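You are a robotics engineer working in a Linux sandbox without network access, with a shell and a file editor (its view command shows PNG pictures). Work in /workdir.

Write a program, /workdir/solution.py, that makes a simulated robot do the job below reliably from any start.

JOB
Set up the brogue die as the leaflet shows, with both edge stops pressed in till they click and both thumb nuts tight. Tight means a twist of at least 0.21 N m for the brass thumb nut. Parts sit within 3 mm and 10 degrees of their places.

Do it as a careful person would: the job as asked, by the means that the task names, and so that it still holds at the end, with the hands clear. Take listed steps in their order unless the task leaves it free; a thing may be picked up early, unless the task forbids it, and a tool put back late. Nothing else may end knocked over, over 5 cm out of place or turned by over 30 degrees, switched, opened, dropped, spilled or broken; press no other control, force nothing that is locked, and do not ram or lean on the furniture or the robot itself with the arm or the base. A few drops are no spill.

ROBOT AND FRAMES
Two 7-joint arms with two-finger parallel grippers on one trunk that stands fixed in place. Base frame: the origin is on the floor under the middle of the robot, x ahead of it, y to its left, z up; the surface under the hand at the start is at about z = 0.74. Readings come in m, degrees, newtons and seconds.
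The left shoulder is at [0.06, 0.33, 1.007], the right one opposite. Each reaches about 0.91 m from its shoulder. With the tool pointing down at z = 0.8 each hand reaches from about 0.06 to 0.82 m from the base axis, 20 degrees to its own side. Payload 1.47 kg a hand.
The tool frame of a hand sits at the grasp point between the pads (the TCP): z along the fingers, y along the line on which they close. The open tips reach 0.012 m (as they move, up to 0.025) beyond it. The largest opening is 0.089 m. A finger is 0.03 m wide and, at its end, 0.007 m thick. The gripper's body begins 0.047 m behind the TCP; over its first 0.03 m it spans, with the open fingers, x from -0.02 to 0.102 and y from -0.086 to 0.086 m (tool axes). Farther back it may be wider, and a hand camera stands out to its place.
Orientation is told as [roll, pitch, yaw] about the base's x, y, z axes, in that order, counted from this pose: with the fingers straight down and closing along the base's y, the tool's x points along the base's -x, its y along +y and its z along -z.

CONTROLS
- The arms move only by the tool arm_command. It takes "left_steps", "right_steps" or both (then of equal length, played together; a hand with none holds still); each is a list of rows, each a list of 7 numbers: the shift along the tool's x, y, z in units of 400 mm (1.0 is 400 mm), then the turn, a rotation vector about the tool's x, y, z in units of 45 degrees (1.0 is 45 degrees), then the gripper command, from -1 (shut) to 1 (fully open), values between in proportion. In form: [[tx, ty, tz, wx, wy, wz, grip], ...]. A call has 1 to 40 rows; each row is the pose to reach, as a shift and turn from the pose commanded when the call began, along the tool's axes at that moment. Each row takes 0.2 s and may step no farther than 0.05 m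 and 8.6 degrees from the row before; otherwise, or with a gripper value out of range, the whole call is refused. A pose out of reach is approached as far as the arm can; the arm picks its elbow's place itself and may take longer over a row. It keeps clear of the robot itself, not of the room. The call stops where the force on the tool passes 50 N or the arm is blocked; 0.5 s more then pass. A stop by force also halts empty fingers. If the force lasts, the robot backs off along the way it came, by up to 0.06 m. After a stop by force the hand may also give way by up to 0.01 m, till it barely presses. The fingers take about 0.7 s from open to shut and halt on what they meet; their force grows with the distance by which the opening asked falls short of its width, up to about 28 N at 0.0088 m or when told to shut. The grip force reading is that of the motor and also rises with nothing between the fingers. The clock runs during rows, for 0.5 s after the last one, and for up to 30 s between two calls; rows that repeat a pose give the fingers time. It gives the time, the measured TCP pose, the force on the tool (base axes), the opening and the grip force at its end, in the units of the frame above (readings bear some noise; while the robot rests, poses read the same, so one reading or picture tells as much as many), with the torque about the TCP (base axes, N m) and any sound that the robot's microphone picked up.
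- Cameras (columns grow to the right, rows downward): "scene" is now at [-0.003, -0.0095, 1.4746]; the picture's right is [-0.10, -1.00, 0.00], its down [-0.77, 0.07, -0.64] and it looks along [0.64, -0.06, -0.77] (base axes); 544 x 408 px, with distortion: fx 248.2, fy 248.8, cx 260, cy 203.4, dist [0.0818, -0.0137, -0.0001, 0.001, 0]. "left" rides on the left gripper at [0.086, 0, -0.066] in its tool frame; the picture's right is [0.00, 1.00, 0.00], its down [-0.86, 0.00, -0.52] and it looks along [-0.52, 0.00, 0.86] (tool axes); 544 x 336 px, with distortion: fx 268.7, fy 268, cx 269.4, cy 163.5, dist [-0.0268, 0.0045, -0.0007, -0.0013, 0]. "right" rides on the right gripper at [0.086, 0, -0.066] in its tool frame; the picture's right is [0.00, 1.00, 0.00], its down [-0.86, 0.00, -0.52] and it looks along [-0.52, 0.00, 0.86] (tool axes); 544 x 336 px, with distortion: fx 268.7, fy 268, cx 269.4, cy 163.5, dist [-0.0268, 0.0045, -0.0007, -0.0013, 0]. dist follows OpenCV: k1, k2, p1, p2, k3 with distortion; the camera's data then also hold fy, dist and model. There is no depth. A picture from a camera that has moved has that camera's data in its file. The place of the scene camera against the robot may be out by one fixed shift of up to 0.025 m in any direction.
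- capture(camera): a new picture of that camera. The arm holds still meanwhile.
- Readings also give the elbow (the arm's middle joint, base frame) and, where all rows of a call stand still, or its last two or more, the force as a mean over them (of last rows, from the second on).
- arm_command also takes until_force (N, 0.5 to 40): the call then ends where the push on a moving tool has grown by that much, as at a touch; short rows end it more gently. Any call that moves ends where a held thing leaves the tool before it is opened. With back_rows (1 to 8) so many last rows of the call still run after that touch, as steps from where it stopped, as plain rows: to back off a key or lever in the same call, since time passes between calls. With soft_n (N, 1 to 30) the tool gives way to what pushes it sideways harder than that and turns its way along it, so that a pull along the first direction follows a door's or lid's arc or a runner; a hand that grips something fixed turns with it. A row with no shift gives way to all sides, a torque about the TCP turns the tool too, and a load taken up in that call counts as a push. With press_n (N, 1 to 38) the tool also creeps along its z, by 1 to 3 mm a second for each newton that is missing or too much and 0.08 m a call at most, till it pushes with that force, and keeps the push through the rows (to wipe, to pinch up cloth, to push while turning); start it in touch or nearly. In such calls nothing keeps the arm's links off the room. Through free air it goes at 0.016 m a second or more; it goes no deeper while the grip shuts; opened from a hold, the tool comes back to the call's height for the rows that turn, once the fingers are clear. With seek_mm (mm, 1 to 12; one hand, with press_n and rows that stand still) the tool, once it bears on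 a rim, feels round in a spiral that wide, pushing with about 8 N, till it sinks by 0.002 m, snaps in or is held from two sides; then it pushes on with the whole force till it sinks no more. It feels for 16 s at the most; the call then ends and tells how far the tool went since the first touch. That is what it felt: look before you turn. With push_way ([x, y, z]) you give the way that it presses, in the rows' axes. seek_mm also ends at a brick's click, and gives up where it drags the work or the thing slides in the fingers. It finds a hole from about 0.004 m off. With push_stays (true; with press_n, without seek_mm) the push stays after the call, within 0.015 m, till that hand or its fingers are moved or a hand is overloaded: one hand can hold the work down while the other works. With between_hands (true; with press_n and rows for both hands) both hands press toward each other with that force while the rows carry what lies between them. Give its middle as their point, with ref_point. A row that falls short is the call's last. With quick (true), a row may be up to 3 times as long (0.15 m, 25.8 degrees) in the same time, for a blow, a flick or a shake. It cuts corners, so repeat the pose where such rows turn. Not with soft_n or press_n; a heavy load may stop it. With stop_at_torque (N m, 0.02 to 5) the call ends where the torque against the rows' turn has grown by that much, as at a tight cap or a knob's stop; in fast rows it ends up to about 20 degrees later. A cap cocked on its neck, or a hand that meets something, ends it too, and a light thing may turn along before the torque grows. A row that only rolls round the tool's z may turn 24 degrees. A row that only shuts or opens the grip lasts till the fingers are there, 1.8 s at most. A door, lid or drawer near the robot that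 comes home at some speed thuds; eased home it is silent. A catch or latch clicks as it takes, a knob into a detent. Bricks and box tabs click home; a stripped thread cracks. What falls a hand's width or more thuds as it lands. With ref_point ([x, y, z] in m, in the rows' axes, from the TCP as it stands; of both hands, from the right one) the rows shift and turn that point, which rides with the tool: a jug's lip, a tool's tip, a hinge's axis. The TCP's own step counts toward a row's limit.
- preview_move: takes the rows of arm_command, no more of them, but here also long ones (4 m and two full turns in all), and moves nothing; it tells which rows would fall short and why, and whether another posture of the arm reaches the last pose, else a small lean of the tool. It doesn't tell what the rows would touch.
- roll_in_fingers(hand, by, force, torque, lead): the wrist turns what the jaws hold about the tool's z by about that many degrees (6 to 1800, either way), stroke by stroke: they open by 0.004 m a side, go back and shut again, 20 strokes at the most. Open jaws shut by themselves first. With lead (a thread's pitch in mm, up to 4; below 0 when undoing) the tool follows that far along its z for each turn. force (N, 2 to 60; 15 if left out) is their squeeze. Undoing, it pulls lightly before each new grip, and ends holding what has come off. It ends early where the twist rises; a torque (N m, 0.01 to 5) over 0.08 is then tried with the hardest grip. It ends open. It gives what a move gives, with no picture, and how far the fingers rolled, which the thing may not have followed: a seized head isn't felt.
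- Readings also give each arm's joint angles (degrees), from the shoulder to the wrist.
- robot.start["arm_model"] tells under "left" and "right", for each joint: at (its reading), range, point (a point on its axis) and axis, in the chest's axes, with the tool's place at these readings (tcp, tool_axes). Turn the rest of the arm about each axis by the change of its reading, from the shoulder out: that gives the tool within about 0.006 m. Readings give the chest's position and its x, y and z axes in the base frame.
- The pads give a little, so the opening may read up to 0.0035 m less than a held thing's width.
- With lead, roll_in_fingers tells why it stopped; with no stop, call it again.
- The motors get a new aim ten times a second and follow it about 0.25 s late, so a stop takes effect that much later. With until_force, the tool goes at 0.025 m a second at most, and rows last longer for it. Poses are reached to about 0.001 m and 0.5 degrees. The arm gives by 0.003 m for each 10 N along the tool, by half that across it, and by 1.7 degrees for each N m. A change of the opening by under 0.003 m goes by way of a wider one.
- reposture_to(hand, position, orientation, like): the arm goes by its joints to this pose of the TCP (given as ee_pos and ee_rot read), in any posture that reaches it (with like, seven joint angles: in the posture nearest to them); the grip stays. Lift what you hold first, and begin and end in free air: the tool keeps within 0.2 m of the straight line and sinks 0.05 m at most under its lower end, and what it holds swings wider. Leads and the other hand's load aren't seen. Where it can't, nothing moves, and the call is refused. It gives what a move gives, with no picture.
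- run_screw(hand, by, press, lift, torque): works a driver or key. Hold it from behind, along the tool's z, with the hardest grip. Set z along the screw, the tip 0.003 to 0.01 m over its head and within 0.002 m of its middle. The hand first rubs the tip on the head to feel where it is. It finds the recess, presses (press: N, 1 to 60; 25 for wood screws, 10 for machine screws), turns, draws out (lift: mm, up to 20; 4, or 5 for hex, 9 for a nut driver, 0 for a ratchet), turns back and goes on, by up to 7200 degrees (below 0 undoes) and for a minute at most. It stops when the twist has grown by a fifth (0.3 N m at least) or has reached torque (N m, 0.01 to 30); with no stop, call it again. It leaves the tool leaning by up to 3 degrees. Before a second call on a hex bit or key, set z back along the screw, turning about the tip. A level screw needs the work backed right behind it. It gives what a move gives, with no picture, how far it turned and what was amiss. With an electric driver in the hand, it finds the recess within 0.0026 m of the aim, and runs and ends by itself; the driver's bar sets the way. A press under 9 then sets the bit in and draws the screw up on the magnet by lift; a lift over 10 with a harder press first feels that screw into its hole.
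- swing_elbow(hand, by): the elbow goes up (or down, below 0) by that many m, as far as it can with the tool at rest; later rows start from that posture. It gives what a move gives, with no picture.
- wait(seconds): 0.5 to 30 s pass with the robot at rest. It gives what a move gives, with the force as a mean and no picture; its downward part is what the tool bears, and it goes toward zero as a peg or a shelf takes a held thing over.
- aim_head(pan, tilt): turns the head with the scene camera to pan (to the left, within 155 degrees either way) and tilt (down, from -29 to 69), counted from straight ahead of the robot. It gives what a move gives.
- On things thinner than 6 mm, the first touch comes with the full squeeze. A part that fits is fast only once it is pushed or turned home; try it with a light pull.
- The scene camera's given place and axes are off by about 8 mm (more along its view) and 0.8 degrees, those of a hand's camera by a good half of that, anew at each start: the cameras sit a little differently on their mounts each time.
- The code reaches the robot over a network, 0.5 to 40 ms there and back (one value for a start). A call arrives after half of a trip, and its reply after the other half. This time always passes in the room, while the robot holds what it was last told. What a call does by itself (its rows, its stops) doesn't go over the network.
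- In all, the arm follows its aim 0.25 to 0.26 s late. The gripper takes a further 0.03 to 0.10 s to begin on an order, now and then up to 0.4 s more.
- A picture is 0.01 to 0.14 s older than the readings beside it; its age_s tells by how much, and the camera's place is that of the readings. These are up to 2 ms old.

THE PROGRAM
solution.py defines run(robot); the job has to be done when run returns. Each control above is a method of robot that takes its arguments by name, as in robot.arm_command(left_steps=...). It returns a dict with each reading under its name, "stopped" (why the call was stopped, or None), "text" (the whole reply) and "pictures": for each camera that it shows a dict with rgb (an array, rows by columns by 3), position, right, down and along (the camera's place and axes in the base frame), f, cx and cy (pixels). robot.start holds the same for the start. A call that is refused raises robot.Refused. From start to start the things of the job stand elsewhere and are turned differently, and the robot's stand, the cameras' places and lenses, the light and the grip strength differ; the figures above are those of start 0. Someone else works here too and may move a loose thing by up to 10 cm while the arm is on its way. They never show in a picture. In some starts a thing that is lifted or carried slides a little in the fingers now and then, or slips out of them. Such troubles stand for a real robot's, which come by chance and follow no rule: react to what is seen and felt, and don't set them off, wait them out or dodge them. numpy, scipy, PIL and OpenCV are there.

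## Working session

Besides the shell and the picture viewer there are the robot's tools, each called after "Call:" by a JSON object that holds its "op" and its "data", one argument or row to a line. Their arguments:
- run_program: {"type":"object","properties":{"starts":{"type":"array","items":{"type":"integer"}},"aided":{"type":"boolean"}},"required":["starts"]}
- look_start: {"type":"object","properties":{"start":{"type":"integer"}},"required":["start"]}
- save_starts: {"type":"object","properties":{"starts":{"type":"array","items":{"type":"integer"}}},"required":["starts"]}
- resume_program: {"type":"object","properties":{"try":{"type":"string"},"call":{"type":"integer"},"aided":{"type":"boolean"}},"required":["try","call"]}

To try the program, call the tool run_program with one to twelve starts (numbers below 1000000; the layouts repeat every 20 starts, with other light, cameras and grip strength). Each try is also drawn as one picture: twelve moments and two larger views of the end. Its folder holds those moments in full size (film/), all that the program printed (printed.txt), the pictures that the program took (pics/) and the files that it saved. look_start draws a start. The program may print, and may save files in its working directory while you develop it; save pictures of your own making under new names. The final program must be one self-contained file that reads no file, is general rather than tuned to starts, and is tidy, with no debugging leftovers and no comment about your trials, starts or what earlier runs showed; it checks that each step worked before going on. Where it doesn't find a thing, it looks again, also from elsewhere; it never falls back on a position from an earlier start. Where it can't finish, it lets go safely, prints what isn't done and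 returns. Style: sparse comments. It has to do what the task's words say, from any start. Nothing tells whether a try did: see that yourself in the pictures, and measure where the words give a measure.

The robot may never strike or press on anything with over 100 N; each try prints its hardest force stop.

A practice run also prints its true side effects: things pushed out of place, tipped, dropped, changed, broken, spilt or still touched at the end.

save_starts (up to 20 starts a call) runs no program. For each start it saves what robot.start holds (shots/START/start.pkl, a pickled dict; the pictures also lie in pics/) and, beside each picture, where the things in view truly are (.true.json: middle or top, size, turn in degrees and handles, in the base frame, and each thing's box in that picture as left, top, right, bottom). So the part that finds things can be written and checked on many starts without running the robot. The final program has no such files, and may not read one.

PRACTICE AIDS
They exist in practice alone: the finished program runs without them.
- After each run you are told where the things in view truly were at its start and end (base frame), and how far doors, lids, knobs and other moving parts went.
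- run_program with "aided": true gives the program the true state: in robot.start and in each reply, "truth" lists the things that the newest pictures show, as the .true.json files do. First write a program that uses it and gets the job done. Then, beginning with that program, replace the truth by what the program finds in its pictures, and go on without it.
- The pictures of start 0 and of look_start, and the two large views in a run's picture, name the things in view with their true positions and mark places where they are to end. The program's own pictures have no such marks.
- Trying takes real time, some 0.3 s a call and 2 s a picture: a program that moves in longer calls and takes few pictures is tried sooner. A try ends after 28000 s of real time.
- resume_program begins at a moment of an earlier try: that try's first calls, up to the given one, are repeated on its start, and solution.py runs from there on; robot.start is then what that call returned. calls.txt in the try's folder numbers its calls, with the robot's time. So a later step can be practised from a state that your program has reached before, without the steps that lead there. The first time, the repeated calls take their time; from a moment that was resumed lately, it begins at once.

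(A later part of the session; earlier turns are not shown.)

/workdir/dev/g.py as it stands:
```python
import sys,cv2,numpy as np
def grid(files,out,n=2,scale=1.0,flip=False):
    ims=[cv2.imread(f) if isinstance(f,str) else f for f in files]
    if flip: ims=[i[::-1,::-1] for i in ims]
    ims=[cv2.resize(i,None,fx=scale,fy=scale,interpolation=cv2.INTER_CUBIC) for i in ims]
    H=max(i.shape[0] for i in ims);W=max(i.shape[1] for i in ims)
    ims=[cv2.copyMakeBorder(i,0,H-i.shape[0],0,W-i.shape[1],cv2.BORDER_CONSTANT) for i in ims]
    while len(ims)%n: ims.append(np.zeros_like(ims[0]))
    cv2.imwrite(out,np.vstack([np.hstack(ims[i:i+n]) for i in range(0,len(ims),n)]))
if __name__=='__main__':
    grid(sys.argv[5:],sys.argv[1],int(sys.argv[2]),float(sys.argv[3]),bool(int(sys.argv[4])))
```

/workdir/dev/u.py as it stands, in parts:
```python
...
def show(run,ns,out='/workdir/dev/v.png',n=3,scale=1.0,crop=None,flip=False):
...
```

```bash
cd /workdir; cat src/a_head.py; cat dev/u.py; ls runs/023_start81/pics | sed -n '50,75p'
```

```text
"""Sets up the brogue die as its leaflet shows: punches, edge stops, springs, stripper plate, thumb nuts."""
import re
from contextlib import suppress
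from dataclasses import dataclass
from functools import lru_cache
from itertools import permutations, product

import cv2
import numpy as np
from scipy.optimize import least_squares
from scipy.spatial.transform import Rotation

MM = 1e-3
UP = np.array([0.0, 0.0, 1.0])
OPEN = 89 * MM
PAD_HALF = 15
BENCH_Z = 0.74
CRUISE_Z = BENCH_Z + 105 * MM
TWIST, LEAST_TWIST = 0.33, 0.25
PITCH = 1.25
SEEN = 0.45
SLANT_DOUBT = 0.05
EDGE_DOUBT = 0.17
HOLE_DOUBT = 0.32
MISS_DOUBT = 0.12
SPARE_TRIES = 14
GRAZING = 100

# The kit in mm, from the middle of the die's top face; x points away from the robot.
BENCH, BOARD, SPRING_TOP, PLATE_TOP, THREAD_START, STUD_TOP = -36, -22, 28, 36, 43, 51
LEAFLET_X = 150
SMALL_HOLES = [(x, y) for x in (13, -13) for y in (-44, 0, 44)]
LARGE_HOLES = [(0, y) for y in (-66, -22, 22, 66)]
DIAMOND_HOLES = [(0, -88), (0, 88)]
STOP_HOLES = [(37, 66), (37, -66)]
STUDS = [(0, -115), (0, 115)]
DIE_PATTERN = np.array([(*p, 0, r) for holes, r in ((SMALL_HOLES, 4.6), (LARGE_HOLES, 6.1), (STOP_HOLES, 4.0))
                        for p in holes]) * MM
PLATE_PATTERN = np.array([(*p, 0, r) for holes, r in ((SMALL_HOLES, 3.5), (LARGE_HOLES, 5.3), (DIAMOND_HOLES, 5.6),
                                                      (STUDS, 5.3)) for p in holes]) * MM
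# Fixed blocks: x range, y range, top.
BLOCKS = {"board": (-170, 130, -360, 360, BOARD), "die": (-36, 51, -135, 135, 0), "rack": (-120, 40, 160, 345, -14),
          "holder": (25, 65, -322, -198, -10), "left bearer": (-148, -92, 97, 103, -12),
          "right bearer": (-148, -92, -103, -97, -12), "next board": (-175, 150, -900, -394, -31),
          "next kit": (-175, 150, -900, -404, -5), "shoe": (-175, 200, -900, -620, 150)}


@dataclass(frozen=True)
class Kind:
    """A kind of part; lengths in mm, angles in degrees."""
    name: str
    colour: str
    profile: tuple       # (height, half width) from the foot up
    anchors: tuple       # heights at which it is gripped: standing, lying
    bite: float          # how far the fingers reach past that point
    seats: list
    headings: tuple = (0,)           # of the hand at the seat, against the die
    leans: tuple = (35, 30, 40, 25)  # of the hand at the seat, the best first
    entry: float = 0     # height of its foot where it first meets its seat
    depth: float = 9     # how far it is led in from there
    snag: float = 5      # how far it must get to be past all on which it can catch
    home: float = -14.5  # height of its foot once seated
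    store: tuple = ()    # the holes of the rack or holder that are made for it
    socket: float = 8    # how deep those are
    flats: int = 0       # angle between the ways in which it can be gripped, if it is not round
    fringe: float = 0    # width of the dark rim that does not show its colour

    @property
    def drab(self):
        return self.colour in ("steel", "black")

    @property
    def length(self):
        return self.profile[-1][0] * MM

    @property
    def thickness(self):
        return 2 * max(r for _, r in self.profile) * MM

    def width(self, height):
        return 2 * np.interp(height, *zip(*self.profile)) * MM


def punch(shank, tip):
    return (0, shank - 1.5), (1.5, shank), (35, shank), (39, tip), (49, tip)


ANY_HEADING = tuple(range(-90, 91, 15))
SMALL = Kind("small punch", "steel", punch(4.25, 2), (30, 29), 8, SMALL_HOLES,
             store=((-95, 230), (-95, 318), (-40, 186), (-40, 274), (15, 230), (15, 274)))
LARGE = Kind("large punch", "gold", punch(5.75, 3.75), (30, 27), 8, LARGE_HOLES,
             store=((-95, 274), (-40, 230), (15, 186), (15, 318)))
DIAMOND = Kind("diamond punch", "black", punch(5.5, 2.75), (44, 27), 6, DIAMOND_HOLES, headings=(-45, 45),
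               store=((-95, 186), (-40, 318)), flats=90)
STOP = Kind("edge stop", "gold", ((0, 3.75), (11.9, 3.75), (12, 6.5), (54, 6.5)), (45, 38), 9, STOP_HOLES,
            home=-12, store=((45, -228), (45, -292)), socket=12)
SPRING = Kind("spring", "red", ((0, 10.5), (28, 10.5)), (20, 18), 9, STUDS, ANY_HEADING, (35, 25, 45, 15, 55),
              entry=STUD_TOP, depth=25, snag=21, home=0, fringe=0.7)
PLATE = Kind("stripper plate", "blue", ((0, 28), (8, 28)), (4, 4), 9, [(0, 0)], (-90, 90), (10, 0, 20, 30),
             entry=STUD_TOP, depth=STUD_TOP - SPRING_TOP, snag=20, home=SPRING_TOP, flats=180)
NUT = Kind("thumb nut", "gold", ((0, 9), (4.4, 9), (4.5, 15), (16, 15)), (10, 10), 8, STUDS, ANY_HEADING,
           (25, 15, 35, 45, 0, 55), entry=STUD_TOP, depth=STUD_TOP - THREAD_START, home=THREAD_START, fringe=0.3)
PUNCHES = (SMALL, LARGE, DIAMOND)
LEAFLET_ORDER = (*PUNCHES, STOP, SPRING, PLATE, NUT)


class Failed(Exception):
    """A step that could not be done."""


class Mishap(Exception):
    """A move that went wrong and can be tried again."""


def unit(v):
    return np.asarray(v, float) / np.maximum(np.linalg.norm(v, axis=-1, keepdims=True), 1e-12)


def ramp(value, low, high):
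    return np.clip((value - low) / (high - low), 0, 1)


def spin(vector):
    """Rotation matrix of a rotation vector in degrees."""
    return cv2.Rodrigues(np.radians(np.asarray(vector, float)))[0]


def spokes(count):
    """Level unit vectors all round."""
    angles = np.linspace(0, 2 * np.pi, count, endpoint=False)
    return np.c_[np.cos(angles), np.sin(angles), np.zeros(count)]


def angle(axes, other):
    return Rotation.from_matrix(axes.T @ other).as_rotvec(degrees=True)


def wrap(degrees, period=360):
    return (degrees + period / 2) % period - period / 2


def bearing(v):
    return np.degrees(np.arctan2(v[1], v[0]))


def apart(a, b):
    """Level distance."""
    return np.linalg.norm((a - b)[..., :2], axis=-1)


def tool(heading, lean=0.0):
    """Tool axes with the camera towards `heading` and the fingers leaning that way from straight down."""
    return spin(UP * heading) @ spin([0, -lean, 0]) @ np.diag([1.0, -1.0, -1.0])


def heading_of(axes):
    return bearing(axes[:, 1]) + 90


class Frame:
    def __init__(self, origin, axes):
        self.origin, self.axes = np.array(origin, float), np.array(axes, float)

    def __mul__(self, inner):
        return Frame(self.world(inner.origin), self.axes @ inner.axes)

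    @property
    def yaw(self):
        return bearing(self.axes[:, 0])

    def world(self, points):
        return self.origin + np.asarray(points) @ self.axes.T

    def local(self, points):
        return (np.asarray(points) - self.origin) @ self.axes

    def at(self, x, y, z=0.0):
        return self.world(np.array([x, y, z]) * MM)

    def within(self, x, y, z, turn=0.0):
        """The frame at that place in this one, turned about its z."""
        return Frame(self.at(x, y, z), self.axes @ spin(UP * turn))

    def moved(self, shift, turn=(0, 0, 0)):
        """Shifted by mm and turned by degrees, both in the base frame."""
        return Frame(self.origin + np.asarray(shift) * MM, spin(turn) @ self.axes)

    def raised(self, mm):
        return self.moved(UP * mm)


@dataclass(eq=False)
class Part:
    kind: Kind
    frame: Frame          # at its foot, z along its axis
    state: str = "loose"  # or "stored", "seated"
    score: float = 0

    @classmethod
    def along(cls, kind, middle, axis, score):
        axis = -axis if kind is SPRING and axis[2] < 0 else axis
        axes = spin(UP * bearing(axis)) @ spin([0, np.degrees(np.arccos(np.clip(axis[2], -1, 1))), 0])
        return cls(kind, Frame(middle - axis * kind.length / 2, axes), score=score)

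    @property
    def middle(self):
        return self.frame.world(UP * self.kind.length / 2)

    @property
    def pose(self):
        return np.r_[self.middle, self.frame.axes[:, 2]][None]

    @property
    def tilt(self):
        return np.degrees(np.arccos(np.clip(self.frame.axes[2, 2], -1, 1)))

    @property
    def stands(self):
        return self.tilt < (20 if self.state == "stored" else 10)

    def rings(self):
        """Its surface as rings of points, from the foot up."""
        ring = spokes(20)[:, :2]
        if self.kind.flats:
            ring = np.array([(1, 1), (-1, 1), (-1, -1), (1, -1)]) * [131 / 28 if self.kind is PLATE else 1, 1]
        return self.frame.world([np.c_[ring * r, np.full(len(ring), z)] * MM for z, r in self.kind.profile])

    def surface(self, steps=12):
        rings = self.rings()
        return np.linspace(rings[:-1], rings[1:], steps).reshape(-1, 3)

    def covers(self, point, margin):
        """Whether the point is under or beside it."""
        half_size = self.frame.local(self.surface()).max(0)[:2]
        return np.all(np.abs(self.frame.local(point)[..., :2]) < half_size + margin, -1)

    def pieces(self):
        """Its body as convex pieces."""
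        rings = self.rings()
        return zip(rings, rings[1:])


import pickle,numpy as np,cv2,sys
sys.path.insert(0,'/workdir/dev')
from g import grid
from base import rot
def load(f):
    r=pickle.load(open(f,'rb')); c=list(r['pictures'])[0]; p=r['pictures'][c]
    return r,c,p
def bgr(f): return np.ascontiguousarray(load(f)[2]['rgb'][...,::-1])
from scipy.spatial.transform import Rotation as Rot
from scipy.optimize import least_squares
class Cam:
    def __init__(s,p,corr=np.zeros(6)):
        s.p=p; s.rgb=p['rgb']
        R=np.array([p['right'],p['down'],p['along']],float).T
        u,_,v=np.linalg.svd(R); s.R0=u@v; s.t0=np.array(p['position'],float)
        s.K=np.array([[p['f'],0,p['cx']],[0,p['fy'],p['cy']],[0,0,1.]]); s.d=np.array(p['dist'],float)
        s.set(corr)
    def set(s,c):
        s.R=s.R0@Rot.from_rotvec(c[3:6]).as_matrix(); s.t=s.t0+s.R0@c[:3]; return s
    def proj(s,P):
        P=np.asarray(P,float); q=(P-s.t)@s.R; x=q[...,0]/q[...,2]; y=q[...,1]/q[...,2]
        k1,k2,p1,p2,k3=s.d; r=x*x+y*y; f=1+r*(k1+r*(k2+r*k3))
        return np.stack([s.K[0,0]*(x*f+2*p1*x*y+p2*(r+2*x*x))+s.K[0,2], s.K[1,1]*(y*f+p1*(r+2*y*y)+2*p2*x*y)+s.K[1,2]],-1)
    def ray(s,uv):
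        n=cv2.undistortPoints(np.asarray(uv,float).reshape(-1,1,2),s.K,s.d).reshape(-1,2)
        return np.c_[n,np.ones(len(n))]@s.R.T
    def hit(s,uv,z):
        d=s.ray(uv); return s.t+d*((z-s.t[2])/d[:,2:3])
    def ortho(s,x0,x1,y0,y1,z,res=0.0005):
        X,Y=np.meshgrid(np.arange(x1,x0,-res),np.arange(y1,y0,-res),indexing='ij')
        uv=s.proj(np.stack([X,Y,np.full_like(X,z)],-1)).astype(np.float32)
        return cv2.remap(s.rgb,uv[...,0],uv[...,1],cv2.INTER_CUBIC),X,Y
import glob
def V(run,n):
    f=glob.glob(f'/workdir/runs/{run if '_' in run else run+'*'}/v{n:03d}_*.pkl')[0]; d=pickle.load(open(f,'rb')); d['picture']['rgb']=cv2.imdecode(d['picture']['rgb'],1); d['name']=f.split('/')[-1][:-4]; return d
def show(run,ns,out='/workdir/dev/v.png',n=3,scale=1.0,crop=None,flip=False):
    ims=[]
    for k in ns:
        d=V(run,k); im=d['picture']['rgb'][...,::-1]
        if crop: im=im[crop[1]:crop[3],crop[0]:crop[2]]
        if flip: im=im[::-1,::-1]
        im=cv2.resize(im,None,fx=scale,fy=scale,interpolation=cv2.INTER_CUBIC); cv2.putText(im,d['name'],(3,14),0,.5,(0,255,255)); ims.append(im)
    grid(ims,out,n)

def shows(items,out='/workdir/dev/v.png',n=3,scale=1.0,crop=None):
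    ims=[]
    for run,k in items:
        d=V(run,k); im=d['picture']['rgb'][...,::-1]
        if crop: im=im[crop[1]:crop[3],crop[0]:crop[2]]
        im=cv2.resize(im,None,fx=scale,fy=scale,interpolation=cv2.INTER_CUBIC); cv2.putText(im,run+' '+d['name'],(3,14),0,.5,(0,255,255)); ims.append(im)
    grid(ims,out,n)
091_right.png
1002_left.json
1002_left.png
1005_left.json
1005_left.png
1007_left.json
1007_left.png
1009_left.json
1009_left.png
1011_left.json
1011_left.png
1013_left.json
1013_left.png
1017_right.json
1017_right.png
1020_right.json
1020_right.png
1025_right.json
1025_right.png
1028_right.json
1028_right.png
1045_left.json
1045_left.png
1048_left.json
1048_left.png
1051_left.json
```

```bash
cd /workdir; cat src/c_sight.py
```

```text
def wood_colour(views, die):
    """The board's colour in this camera, against which all colours are judged."""
    points = die.world(np.array([[(x, y, BOARD) for y in range(-100, 101, 5)] for x in (-70, -60, -50, 70, 80)]) * MM)
    return np.median(np.concatenate([view.sample(points)[view.sees(points)] for view in views]), 0)


def disc(size):
    return cv2.getStructuringElement(cv2.MORPH_ELLIPSE, (size, size))


def likeness(view, colour):
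    """How much each pixel looks like that colour, from 0 to 1. Steel and black are told from what is round them."""
    rgb = cv2.GaussianBlur(view.rgb.astype(np.float32), (0, 0), 0.6)
    logs = np.log((rgb + 4) / (view.wood + 4))
    green, blue = logs[..., 1] - logs[..., 0], logs[..., 2] - logs[..., 0]
    glare = ramp(rgb[..., 1], 210, 230) * ramp(rgb[..., 1] - rgb[..., 2], 40, 65)
    gold = np.maximum(glare, ramp(2.3 * green - blue, 0.15, 0.45) * ramp(-blue, 0.15, 0.45))
    red = ramp(-green, 0.3, 0.7) * ramp(blue - green, -0.5, -0.2)
    plain = (1 - gold) * (1 - red) * ramp(blue, 1.5, 1.1)
    if colour == "red":
        return red
    ground = cv2.medianBlur(view.rgb, 35 if colour == "steel" else 61) + 4.0
    tint = np.log(ground[..., 2] / ground[..., 0] * (view.wood[0] + 4) / (view.wood[2] + 4))
    if colour == "gold":
        # Against a cold ground the blurred rim is too pale to count by itself.
        return np.maximum(gold, cv2.dilate(gold, disc(5)) * ramp((tint - blue) / np.maximum(tint + 0.7, 0.6), 0.2, 0.5))
    shade = np.log(ground.max(2) / (rgb.max(2) + 4))
    # On wood only the hue counts, as a shadow would pass for a part.
    on_wood, off_wood = ramp(blue - tint, 0.1, 0.22), ramp(tint, 0.25, 0.45)
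    if colour == "black":
        return plain * np.maximum(on_wood * ramp(shade, 0.2, 0.5), ramp(shade + 0.55 * off_wood, 0.9, 1.3))
    on_blue = ramp(tint - blue, 0.3, 0.5) * (tint > 1.1)
    steel = np.max([on_wood, off_wood * ramp(np.abs(shade), 0.07, 0.25), on_blue], 0)
    return cv2.morphologyEx(plain * steel, cv2.MORPH_CLOSE, disc(5))


def outline(kind, middles, axes, eye, sunk):
    """Silhouette points of the kind at many poses, their outward normals and the length that each stands for."""
    knots, radii = np.array(kind.profile, float).T * MM
    radii = radii * (1.08 if kind.flats else 1)
    step = (kind.length - sunk) / 10
    heights = sunk + step * (np.arange(20) // 2 + 0.5)
    axes, sight = axes[:, None], unit(middles - eye)[:, None]
    side = unit(np.cross(axes + 1e-6, sight))
    sides = side * np.resize([1, -1], (20, 1))
    flanks = sides * np.interp(heights, knots, radii)[:, None] + axes * heights[:, None]

    turn = np.radians(np.arange(15, 360, 30))[:, None]
    facing = (axes * sight).sum(-1, keepdims=True)
    ways = np.abs(facing) * side * np.cos(turn) + np.cross(sight, side) * np.sin(turn)
    along = (unit(ways) * axes).sum(-1, keepdims=True)
    knots = np.maximum(knots, sunk)
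    rim = (along * knots + np.sqrt(1.000001 - along ** 2) * radii).argmax(-1)
    radials = side * np.cos(turn) + np.sign(facing) * np.cross(axes, side) * np.sin(turn)
    ends = radials * radii[rim, None] + axes * knots[rim, None]

    points = np.concatenate([flanks, ends], 1) + middles[:, None] - axes * kind.length / 2
    dark_mouth = (kind is LARGE) * (rim == len(knots) - 1) * ramp(-facing[:, 0], 0.2, 0.6)
    lengths = np.c_[np.sqrt(1.000001 - facing[:, 0] ** 2) * np.full(20, step),
                    np.linalg.norm(ways, axis=-1) * radii[rim] * np.pi / 6 * (1 - dark_mouth)]
    normals = np.concatenate([sides, unit(ways)], 1)
    return points - normals * kind.fringe * MM, normals, lengths


def climb(rate, start, spread, rounds=10):
    """Cross-entropy search for the best-rated vector near `start`."""
    random, spread = np.random.default_rng(0), np.array(spread, float)
    for _ in range(rounds):
        trials = start + random.normal(size=(100, len(start))) * spread
        trials[0] = start
        elite = trials[np.argsort(rate(trials))[-10:]]
        start, spread = elite.mean(0), 0.3 * spread + 0.7 * elite.std(0)
    return start, rate(start[None])[0]


class Relief:
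    """Heights in mm over the bench, in cells of 1 mm in the die's frame."""
    CORNER, SIZE = np.array([-450, -750]), np.array([800, 1300])

    def __init__(self, die):
        self.die, self.heights = die, np.full(self.SIZE, BENCH, np.float32)

    def cells(self, points):
        local = self.die.local(points) / MM
        return np.clip(np.rint(local[..., :2] - self.CORNER).astype(np.int32), 0, self.SIZE - 1), local[..., 2]

    def add(self, points):
        """Raises the cells under a convex body to its top."""
        cells, z = self.cells(np.reshape(points, (-1, 3)))
        low, high = cells.min(0), cells.max(0) + 1
        mask = cv2.fillConvexPoly(np.zeros(high - low, np.uint8), cv2.convexHull((cells - low)[:, ::-1].copy()), 1)
        patch = self.heights[low[0]:high[0], low[1]:high[1]]
        patch[mask > 0] = np.maximum(patch[mask > 0], z.max())

    def widened(self, mm):
        wide = Relief(self.die)
        wide.heights = (cv2.dilate if mm > 0 else cv2.erode)(self.heights, disc(2 * abs(mm) + 1))
        return wide

    def gaps(self, points):
        """How far the points are above it, mm."""
        cells, z = self.cells(points)
        return z - self.heights[cells[..., 0], cells[..., 1]]

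    def hit(self, view, pixels, lift):
        """Where the pixels' rays come down to `lift` over it."""
        points = np.stack([view.on_level(pixels, self.die.at(0, 0, z)[2] + lift) for z in range(36, BENCH - 3, -2)])
        return points[(self.gaps(points) * MM <= lift + 0.1 * MM).argmax(0), np.arange(len(pixels))]


class Scene:
    """The die's frame, the fixed things round it, and the parts as last seen."""

    def __init__(self, die):
        self.die, self.parts = die, []
        self.misses = []  # parts as they were believed to lie when the fingers missed them
        self.clutter = np.zeros((0, 3))  # holes, labels and shadows that look like steel
        self.at_first = []  # finders of steel and black parts on the pictures taken before any was moved

    def of(self, kind, *states):
        return [part for part in self.parts if part.kind is kind and (not states or part.state in states)]

    def occupant(self, hole, without=None):
        return any(part is not without and part.state != "loose" and part.kind.store and
                   apart(part.frame.origin, self.die.at(*hole)) < 3 * MM for part in self.parts)

    def free_seats(self, kind):
        taken = [part.frame.origin for part in self.of(kind, "seated")]
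        return [seat for seat in kind.seats if all(apart(point, self.die.at(*seat)) > 3 * MM for point in taken)]

    def home(self, kind, seat):
        return self.die.within(*seat, kind.home, kind.headings[0] if kind.flats else 0)

    def sockets(self, kind, without):
        """The ways in which a part of the kind can stand in a free hole or on a free stud."""
        for host in [host for host in PUNCHES if host.thickness >= kind.thickness] if kind in PUNCHES else [kind]:
            for seat in self.free_seats(host):
                yield Part(kind, self.home(host, seat), "seated" if host is kind else "loose")
                if kind in (SPRING, NUT):
                    yield Part(kind, self.die.within(*seat, PLATE_TOP), "seated" if kind is NUT else "loose")
            for hole in host.store:
                if not self.occupant(hole, without):
                    yield Part(kind, self.die.within(*hole, BOARD), "stored")

    def doubt(self, part):
        return MISS_DOUBT * sum(miss.kind is part.kind and apart(miss.middle, part.middle) < 12 * MM
                                for miss in self.misses)

    def box(self, x0, x1, y0, y1, top, bottom=BENCH):
        corners = (x0, y0), (x1, y0), (x1, y1), (x0, y1)
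        return self.die.world(np.array([[(*corner, z) for corner in corners] for z in (bottom, top)]) * MM)

    def studs(self):
        return [self.box(x - 4, x + 4, y - 4, y + 4, STUD_TOP, 0) for x, y in STUDS]

    def ground(self, without=None):
        """What a part can lie on."""
        relief = Relief(self.die)
        for block in BLOCKS.values():
            relief.add(self.box(*block))
        for plate in self.of(PLATE):
            if plate is not without:
                relief.add(plate.rings())
        return relief

    def obstacles(self, without=None):
        relief = self.ground(without)
        for body in self.studs() + [piece for part in self.parts if part is not without for piece in part.pieces()]:
            relief.add(body)
        rearmost = [self.die.local(part.middle)[0] / MM for part in self.of(SPRING) + self.of(NUT)]
        foot = max(LEAFLET_X, max(rearmost, default=0) + 24)
        for x in range(0, 100, 4):
            relief.add(self.box(foot + x, 350, -330, 330, BENCH + 3.7 * (x + 4)))
        return relief

    def note_clutter(self, views):
        ground = self.ground()
        cells = np.stack(np.meshgrid(*map(np.arange, Relief.SIZE), indexing="ij"), -1)
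        points = self.die.world(np.dstack([cells + Relief.CORNER, ground.heights]) * MM)
        alike, seen = 0, 0
        for view in views:
            clear = self.clear_pixels(view, SMALL, None).astype(np.float32)
            weight = view.sees(points) * view.sample(points, clear)
            alike += weight * view.sample(points, np.maximum(likeness(view, "steel"), likeness(view, "black")))
            seen += weight
        fixed = np.all([seen > 0.5] + [~plate.covers(points, 9 * MM) for plate in self.of(PLATE)], 0)
        self.clutter = points[fixed & (alike > 0.45 * seen)]
        self.at_first = [Finder(self, kind, [view]) for kind in (SMALL, DIAMOND) for view in views]

    def lookalike(self, part):
        """How well the first pictures already showed such a part there."""
        finders = [finder for finder in self.at_first
                   if finder.kind is part.kind and finder.views[0].sees(part.middle, 15)]
        finders.sort(key=lambda finder: apart(finder.views[0].position, part.middle))
        return max([0] + [finder.rate(part.pose, maps=finder.maps)[0] for finder in finders[:2]])

    def uncluttered_pixels(self, view):
        mask = np.ones(view.rgb.shape[:2], np.uint8)
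        columns, rows = np.rint(view.pixels(self.clutter[view.sees(self.clutter)])).astype(int).T
        mask[rows, columns] = 0
        return cv2.erode(mask, disc(3))

    def clear_pixels(self, view, kind, without):
        """The pixels that show neither the fingers nor a known thing that could pass for the kind."""
        mask = np.ones(view.rgb.shape[:2], np.uint8)

        def cover(points):
            points = np.reshape(points, (-1, 3))
            if view.sees(points, -40).any():
                cv2.fillConvexPoly(mask, cv2.convexHull(np.rint(view.pixels(points)).astype(np.int32)), 0)

        y, z = view.opening / 2, tip_reach(view.opening) * MM
        for sign in (1, -1):
            cover(view.hand.world(list(product((-16 * MM, 16 * MM), (sign * (y - MM), sign * (y + 9 * MM)),
                                               (z - 42 * MM, z + MM)))))
            cover(view.hand.world(list(product((-16 * MM, 16 * MM), (sign * y, sign * (y + 34 * MM)),
                                               (-50 * MM, z - 28 * MM)))))
        hidden = PUNCHES if self.of(PLATE, "seated") else ()
        for part in self.parts:
            alike = part.kind is not PLATE and (kind.drab or part.kind.colour == kind.colour)
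            for piece in part.pieces() if alike and part is not without and part.kind not in hidden else ():
                cover(piece)
        # Side faces are dark, and the die's front bears a yellow label.
        blocks = [self.box(-36, -35, -50, 50, 0, BOARD)]
        if kind.drab:
            for stud in self.studs():
                cover(stud)
            for plate, (x, y, _, radius) in product(self.of(PLATE), PLATE_PATTERN):
                cover(plate.frame.world([y, x, PLATE.length] + radius * spokes(12)))
            blocks = [self.box(*BLOCKS[name], BOARD) for name in ("die", "rack", "holder")]
            blocks += [self.box(*BLOCKS["board"])] + [plate.rings() for plate in self.of(PLATE)]
        for block in blocks:
            for a, b in zip(block.swapaxes(0, 1), np.roll(block.swapaxes(0, 1), -1, 0)):
                if np.cross(b[0] - a[0], UP) @ (view.position - a[0]) > 0:
                    posts = np.linspace(a, b, 9)
                    for piece in zip(posts, posts[1:]):
                        cover(piece)
        return cv2.erode(mask, disc(3))


class Finder:
    """Fits the silhouette of one kind of part to some pictures. `without` is the known part that may be the one."""

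    def __init__(self, scene, kind, views, without=None):
        self.scene, self.kind, self.views, self.without = scene, kind, views, without
        self.ground = scene.ground(without).widened(-2)
        self.maps = [np.dstack([likeness(view, kind.colour), scene.clear_pixels(view, kind, without),
                                cv2.GaussianBlur(np.log(view.rgb[..., ::2] + 12.0), (0, 0), 0.6)]).astype(np.float32)
                     for view in views]
        self.search_maps = [image.copy() for image in self.maps]
        for view, image in zip(views, self.search_maps) if kind.drab else ():
            image[..., 1] *= scene.uncluttered_pixels(view)

    def rate(self, poses, offsets=(0.8, 2.0), sunk=0.0, maps=None):
        """Likeness just inside the silhouette less that just outside; poses are rows of middle and axis."""
        total, seen, whole = 0, 0, 0
        for view, image in zip(self.views, maps or self.search_maps):
            points, normals, lengths = outline(self.kind, poses[:, :3], unit(poses[:, 3:]), view.position, sunk)
            for offset in offsets:
                inner, outer = (view.sample(points + normals * side * offset * MM, image) for side in (-1, 1))
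                weights = lengths * np.clip(inner[..., 1] * outer[..., 1], 0, 1)
                contrast = inner[..., 0] - outer[..., 0]
                if self.kind.drab and offset < 1:
                    tangents = np.cross(unit(points - view.position), normals) * offset * MM
                    across = np.linalg.norm((inner - outer)[..., 2:], axis=-1)
                    along = np.linalg.norm((view.sample(points + tangents, image)
                                            - view.sample(points - tangents, image))[..., 2:], axis=-1)
                    contrast = 1.3 * (across - along) / (across + along + 0.1) * (0.4 + 0.6 * inner[..., 0])
                total += (weights * contrast).sum(1)
                seen, whole = seen + weights.sum(1), whole + lengths.sum(1)
        return total / np.maximum(seen, 0.65 * whole)

    def gapes(self, mouth):
        """Whether all pictures show the hole at that point dark and empty."""
        ring = spokes(12)[None] * MM
        return all(np.median(view.sample(mouth + 2.2 * ring).max(-1))
                   < 0.44 * np.median(view.sample(mouth + 7.5 * ring).max(-1)) for view in self.views)

    def bore(self, poses):
        """How dark the middle of the nearer end is against the face round it."""
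        axes, turn = unit(poses[:, None, 3:]), np.radians(np.arange(0, 360, 45))[:, None]
        side = unit(np.cross(axes + 1e-6, UP))
        radials, total = side * np.cos(turn) + np.cross(axes, side) * np.sin(turn), 0
        for view, image in zip(self.views, self.maps):
            facing = np.sign((axes * (view.position - poses[:, None, :3])).sum(-1, keepdims=True))
            end = poses[:, None, :3] + axes * facing * self.kind.length / 2
            inner, outer = (view.sample(end + radials * radius * MM, image)[..., 2] for radius in (2.5, 5.5))
            total += ramp(outer - inner, 0, 0.5).mean(1)
        return total / len(self.views)

    def fit(self, poses):
        poses = self.resting(poses)
        return 0.75 * self.rate(poses) + 0.25 * self.bore(poses) if self.kind is NUT else self.rate(poses)

    def skirts(self, part):
        """Whether the part lies along a step, whose shadow can pass for steel."""
        side = unit(np.cross(part.frame.axes[:, 2], UP)) * 11 * MM
        ends = part.frame.world([[0, 0, 0], UP * part.kind.length])
        return np.all(np.abs(self.ground.gaps(ends + side) - self.ground.gaps(ends - side)) > 3)

    def sunk(self, part):
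        return max(0, -self.ground.gaps(part.frame.origin)) * MM if part.tilt < 35 else 0

    def leaning(self, part):
        """The punch in its loose hole at the slant that the pictures show."""
        sunk = self.sunk(part)
        pivot = part.frame.origin + UP * sunk / 2

        def rate(slopes):
            axes = unit(np.c_[slopes, np.ones(len(slopes))])
            return self.rate(np.c_[pivot + axes * (self.kind.length - sunk) / 2, axes], sunk=sunk, maps=self.maps)

        slope = np.clip(climb(rate, np.zeros(2), [0.15, 0.15], 5)[0], -0.45, 0.45)
        slope *= np.linalg.norm(slope) > 0.12
        axes = spin(np.degrees(np.cross(UP, unit([*slope, 1])))) @ part.frame.axes
        return Part(self.kind, Frame(pivot - axes[:, 2] * sunk / 2, axes), part.state)

    def score(self, part):
        sunk = self.sunk(part)
        score = self.rate(part.pose, (1.5, 2.5), sunk, self.maps)[0]
        if self.kind is SMALL and sunk > 10 * MM and self.gapes(part.frame.origin + UP * sunk):
            return 0
        return score - HOLE_DOUBT * (self.kind is DIAMOND and sunk > 10 * MM)

    def resting(self, poses):
        """The poses, raised or lowered till they touch what is under them."""
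        heights = np.unique(np.r_[np.array(self.kind.profile)[:, 0], np.arange(0, self.kind.length / MM, 4)])
        axes = unit(poses[:, 3:])
        side = unit(np.cross(axes + [1e-6, 0, 0], UP))
        radials = np.stack([side, -side, np.cross(axes, side), np.cross(side, axes)], 1)[:, :, None]
        points = (poses[:, None, None, :3] + axes[:, None, None] * (heights[:, None] * MM - self.kind.length / 2)
                  + radials * self.kind.width(heights)[:, None] / 2)
        return np.c_[poses[:, :3] - UP * self.ground.gaps(points).min((1, 2))[:, None] * MM, axes]

    def guesses(self, near, radius):
        """Standing and lying poses behind the pixels of the part's colour."""
        lying = spokes(24)[:12 if self.kind is SPRING else 24]
        standing = [UP, -UP] if self.kind is NUT else [UP]
        poses = [np.zeros((0, 6))]
        for view, image in zip(self.views, self.search_maps):
            cores = cv2.blur(image[..., 0] * image[..., 1], (3, 3)) > 0.6
            pixels = np.argwhere(cores[::3, ::3])[:, ::-1] * 3.0
            for axes, lift in ((lying, self.kind.thickness / 2), (standing, self.kind.length / 2)):
                middles = self.ground.hit(view, pixels, lift) if len(pixels) else np.zeros((0, 3))
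                x, y, _ = self.scene.die.local(middles).T / MM
                rear = LEAFLET_X + (10 if self.kind.drab else 45)
                keep = (apart(middles, near) < radius) & (x < rear) & (y > -420) & (y < 400)
                poses += [np.c_[middles[keep], np.tile(axis, (keep.sum(), 1))] for axis in axes]
        return np.concatenate(poses)

    def fits(self, near, radius):
        """The best-fitting poses and their scores. A slanting one takes two pictures to tell."""
        poses, fits = self.guesses(near, radius), []
        if not len(poses):
            return fits
        batches = np.array_split(poses, len(poses) // 3000 + 1)
        scores = np.concatenate([self.rate(batch, (2.5,)) for batch in batches])

        def refine(start, spread, rounds, doubt=0.0):
            pose, score = climb(self.fit, start, [2 * MM, 2 * MM, 0, *spread], rounds)
            overturned = self.kind is not SPRING and unit(pose[3:])[2] < (0.3 if self.kind is NUT else -0.9)
            fits.append((self.resting(pose[None])[0], score - doubt - 2 * SLANT_DOUBT * overturned))

        while scores.max() > 0.15 and len(fits) < 20:
            start = poses[scores.argmax()]
            scores[(np.linalg.norm(poses[:, :3] - start[:3], axis=1) < 9 * MM) & (poses[:, 3:] @ start[3:] > 0.8)] = 0
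            refine(start, np.array([0.12, 0.12, 0]) * (start[5] == 0), 7)
        for start, _ in sorted(fits, key=lambda fit: -fit[1])[:3 * (len(self.views) > 1)]:
            for way in (1, -1):
                refine(start * [1, 1, 1, way, way, way], [0.3, 0.3, 0.3], 16, SLANT_DOUBT)
        if fits and self.kind is NUT and len(self.views) > 1:
            middle = max(fits, key=lambda fit: fit[1])[0][:3]
            for turn in range(0, 360, 60):
                refine(np.r_[middle, spin(UP * turn) @ unit([1, 0, 1])], [0.2, 0.2, 0.2], 12, SLANT_DOUBT)
        return fits

    def find(self, near, radius):
        """The parts within `radius` of `near`, the likeliest first."""
        found = [Part.along(self.kind, pose[:3], unit(pose[3:]), score) for pose, score in self.fits(near, radius)]
        for part in self.scene.sockets(self.kind, self.without):
            if apart(part.middle, near) < radius:
                part.score = 1.15 * self.score(part)
                found.append(part)
                if self.kind in PUNCHES and part.state != "seated":
                    found.append(self.leaning(part))
                    found[-1].score = 1.15 * self.score(found[-1]) - 2 * SLANT_DOUBT
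        for part in found:
            part.score -= self.scene.doubt(part) + EDGE_DOUBT * (self.kind.drab and self.skirts(part))
            part.score -= self.scene.lookalike(part) * (part.state != "seated")
        parts = []
        for part in sorted(found, key=lambda part: -part.score):
            if all(apart(part.middle, other.middle) > 16 * MM for other in parts):
                parts.append(part)
        return parts


def plate_by_holes(views, face):
    """The plate, fitted to the holes round where they would be in that top face."""
    for _ in range(3):
        sightings = [(view, *measure_holes(view, face, PLATE_PATTERN, 2.5 * MM)) for view in views]
        if sum(len(points) for _, points, _ in sightings) < 6:
            return None
        fit = least_squares(lambda v: np.concatenate(
            [(view.pixels(face.moved(v[:3], v[3:]).world(points)) - pixels).ravel()
             for view, points, pixels in sightings] + [v[3:5] / 8]), np.zeros(6), loss="soft_l1", f_scale=0.3)
        face = face.moved(fit.x[:3], fit.x[3:])
    return Part(PLATE, face.within(0, 0, -PLATE.length / MM, 90), score=1) if np.median(np.abs(fit.fun)) < 0.4 else None


def plate_by_silhouette(scene, views):
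    """The plate at any slant, fitted to the largest blue patch."""
    patches, clear = [], [scene.clear_pixels(view, PLATE, None) for view in views]
    for view in views:
        blue = is_blue(cv2.GaussianBlur(view.rgb, (0, 0), 0.8)).astype(np.uint8)
        rims = cv2.findContours(blue, cv2.RETR_EXTERNAL, cv2.CHAIN_APPROX_SIMPLE)[0]
        rim = max(rims, key=cv2.contourArea, default=None)
        if rim is None or cv2.contourArea(rim) < 1500:
            return None
        patches.append(cv2.fillConvexPoly(np.zeros_like(blue), cv2.convexHull(rim), 1))
    points = np.concatenate([view.on_level(np.argwhere(patch)[::20, ::-1], scene.die.origin[2])
                             for view, patch in zip(views, patches)])
    length = np.linalg.svd(points - points.mean(0), full_matrices=False)[2][0]
    rough = Frame(points.mean(0), spin(UP * bearing(length)))

    def posed(v):
        return Part(PLATE, rough * Frame(v[:3] * MM, spin([0, *v[4:]]) @ spin([v[3], 0, 0])))

    def overlap(v):
        both, either, corners = 0, 1, posed(v).surface(2)
        for view, patch, mask in zip(views, patches, clear):
            hull = cv2.convexHull(np.rint(view.pixels(corners) * 16).astype(np.int32))
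            drawn = cv2.fillConvexPoly(np.zeros_like(patch), hull, 1, shift=4)
            both += cv2.countNonZero(drawn & patch & mask)
            either += cv2.countNonZero((drawn | patch) & mask)
        return both / either

    def rate(trials):
        return np.array([overlap(v) for v in trials])

    fits = [climb(rate, np.array([0, 0, 0, roll, 0, 0.0]), [25, 12, 15, 15, 6, 4], 14) for roll in (-60, -20, 20, 60)]
    best, score = climb(rate, max(fits, key=lambda fit: fit[1])[0], [4, 3, 4, 5, 2, 1], 20)
    part = posed(best)
    if part.tilt > 90:
        part.frame = part.frame * Frame(UP * PLATE.length, spin([180, 0, 0]))
    part.score = 2 * score - 1.1
    return part


def find_plate(scene, views):
    """The stripper plate: exactly where it lies about level, else roughly."""
    for top, view in product((-4, -14, -28, 8, 22, PLATE_TOP, 46), views):
        face = find_pattern(view, PLATE_PATTERN, scene.die.at(0, 0, top)[2], True)
        plate = face and plate_by_holes(views, face)
        if plate:
            return [plate]
    rough = plate_by_silhouette(scene, views)
    if rough is None:
        return []
    return [rough.stands and plate_by_holes(views, rough.frame.within(0, 0, PLATE.length / MM, 90)) or rough]
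```

```bash
cd /workdir/dev; grep -n "pic 0" ../runs/023_start81/log.txt | sed -n '52,66p'; python -c "
from u import *
show('023_start81',[55,56,57,58,59,60],n=2,scale=1.6,crop=(120,20,430,260))"
```

```text
506:    pic 052 check
522:    pic 053 check
537:    pic 054 check
549:    pic 055 near
552:    pic 056 near
571:    pic 057 near
574:    pic 058 near
591:    pic 059 near
594:    pic 060 near
598:    pic 061 scan
602:    pic 062 near
605:    pic 063 near
620:    pic 064 near
623:    pic 065 near
638:    pic 066 near
```

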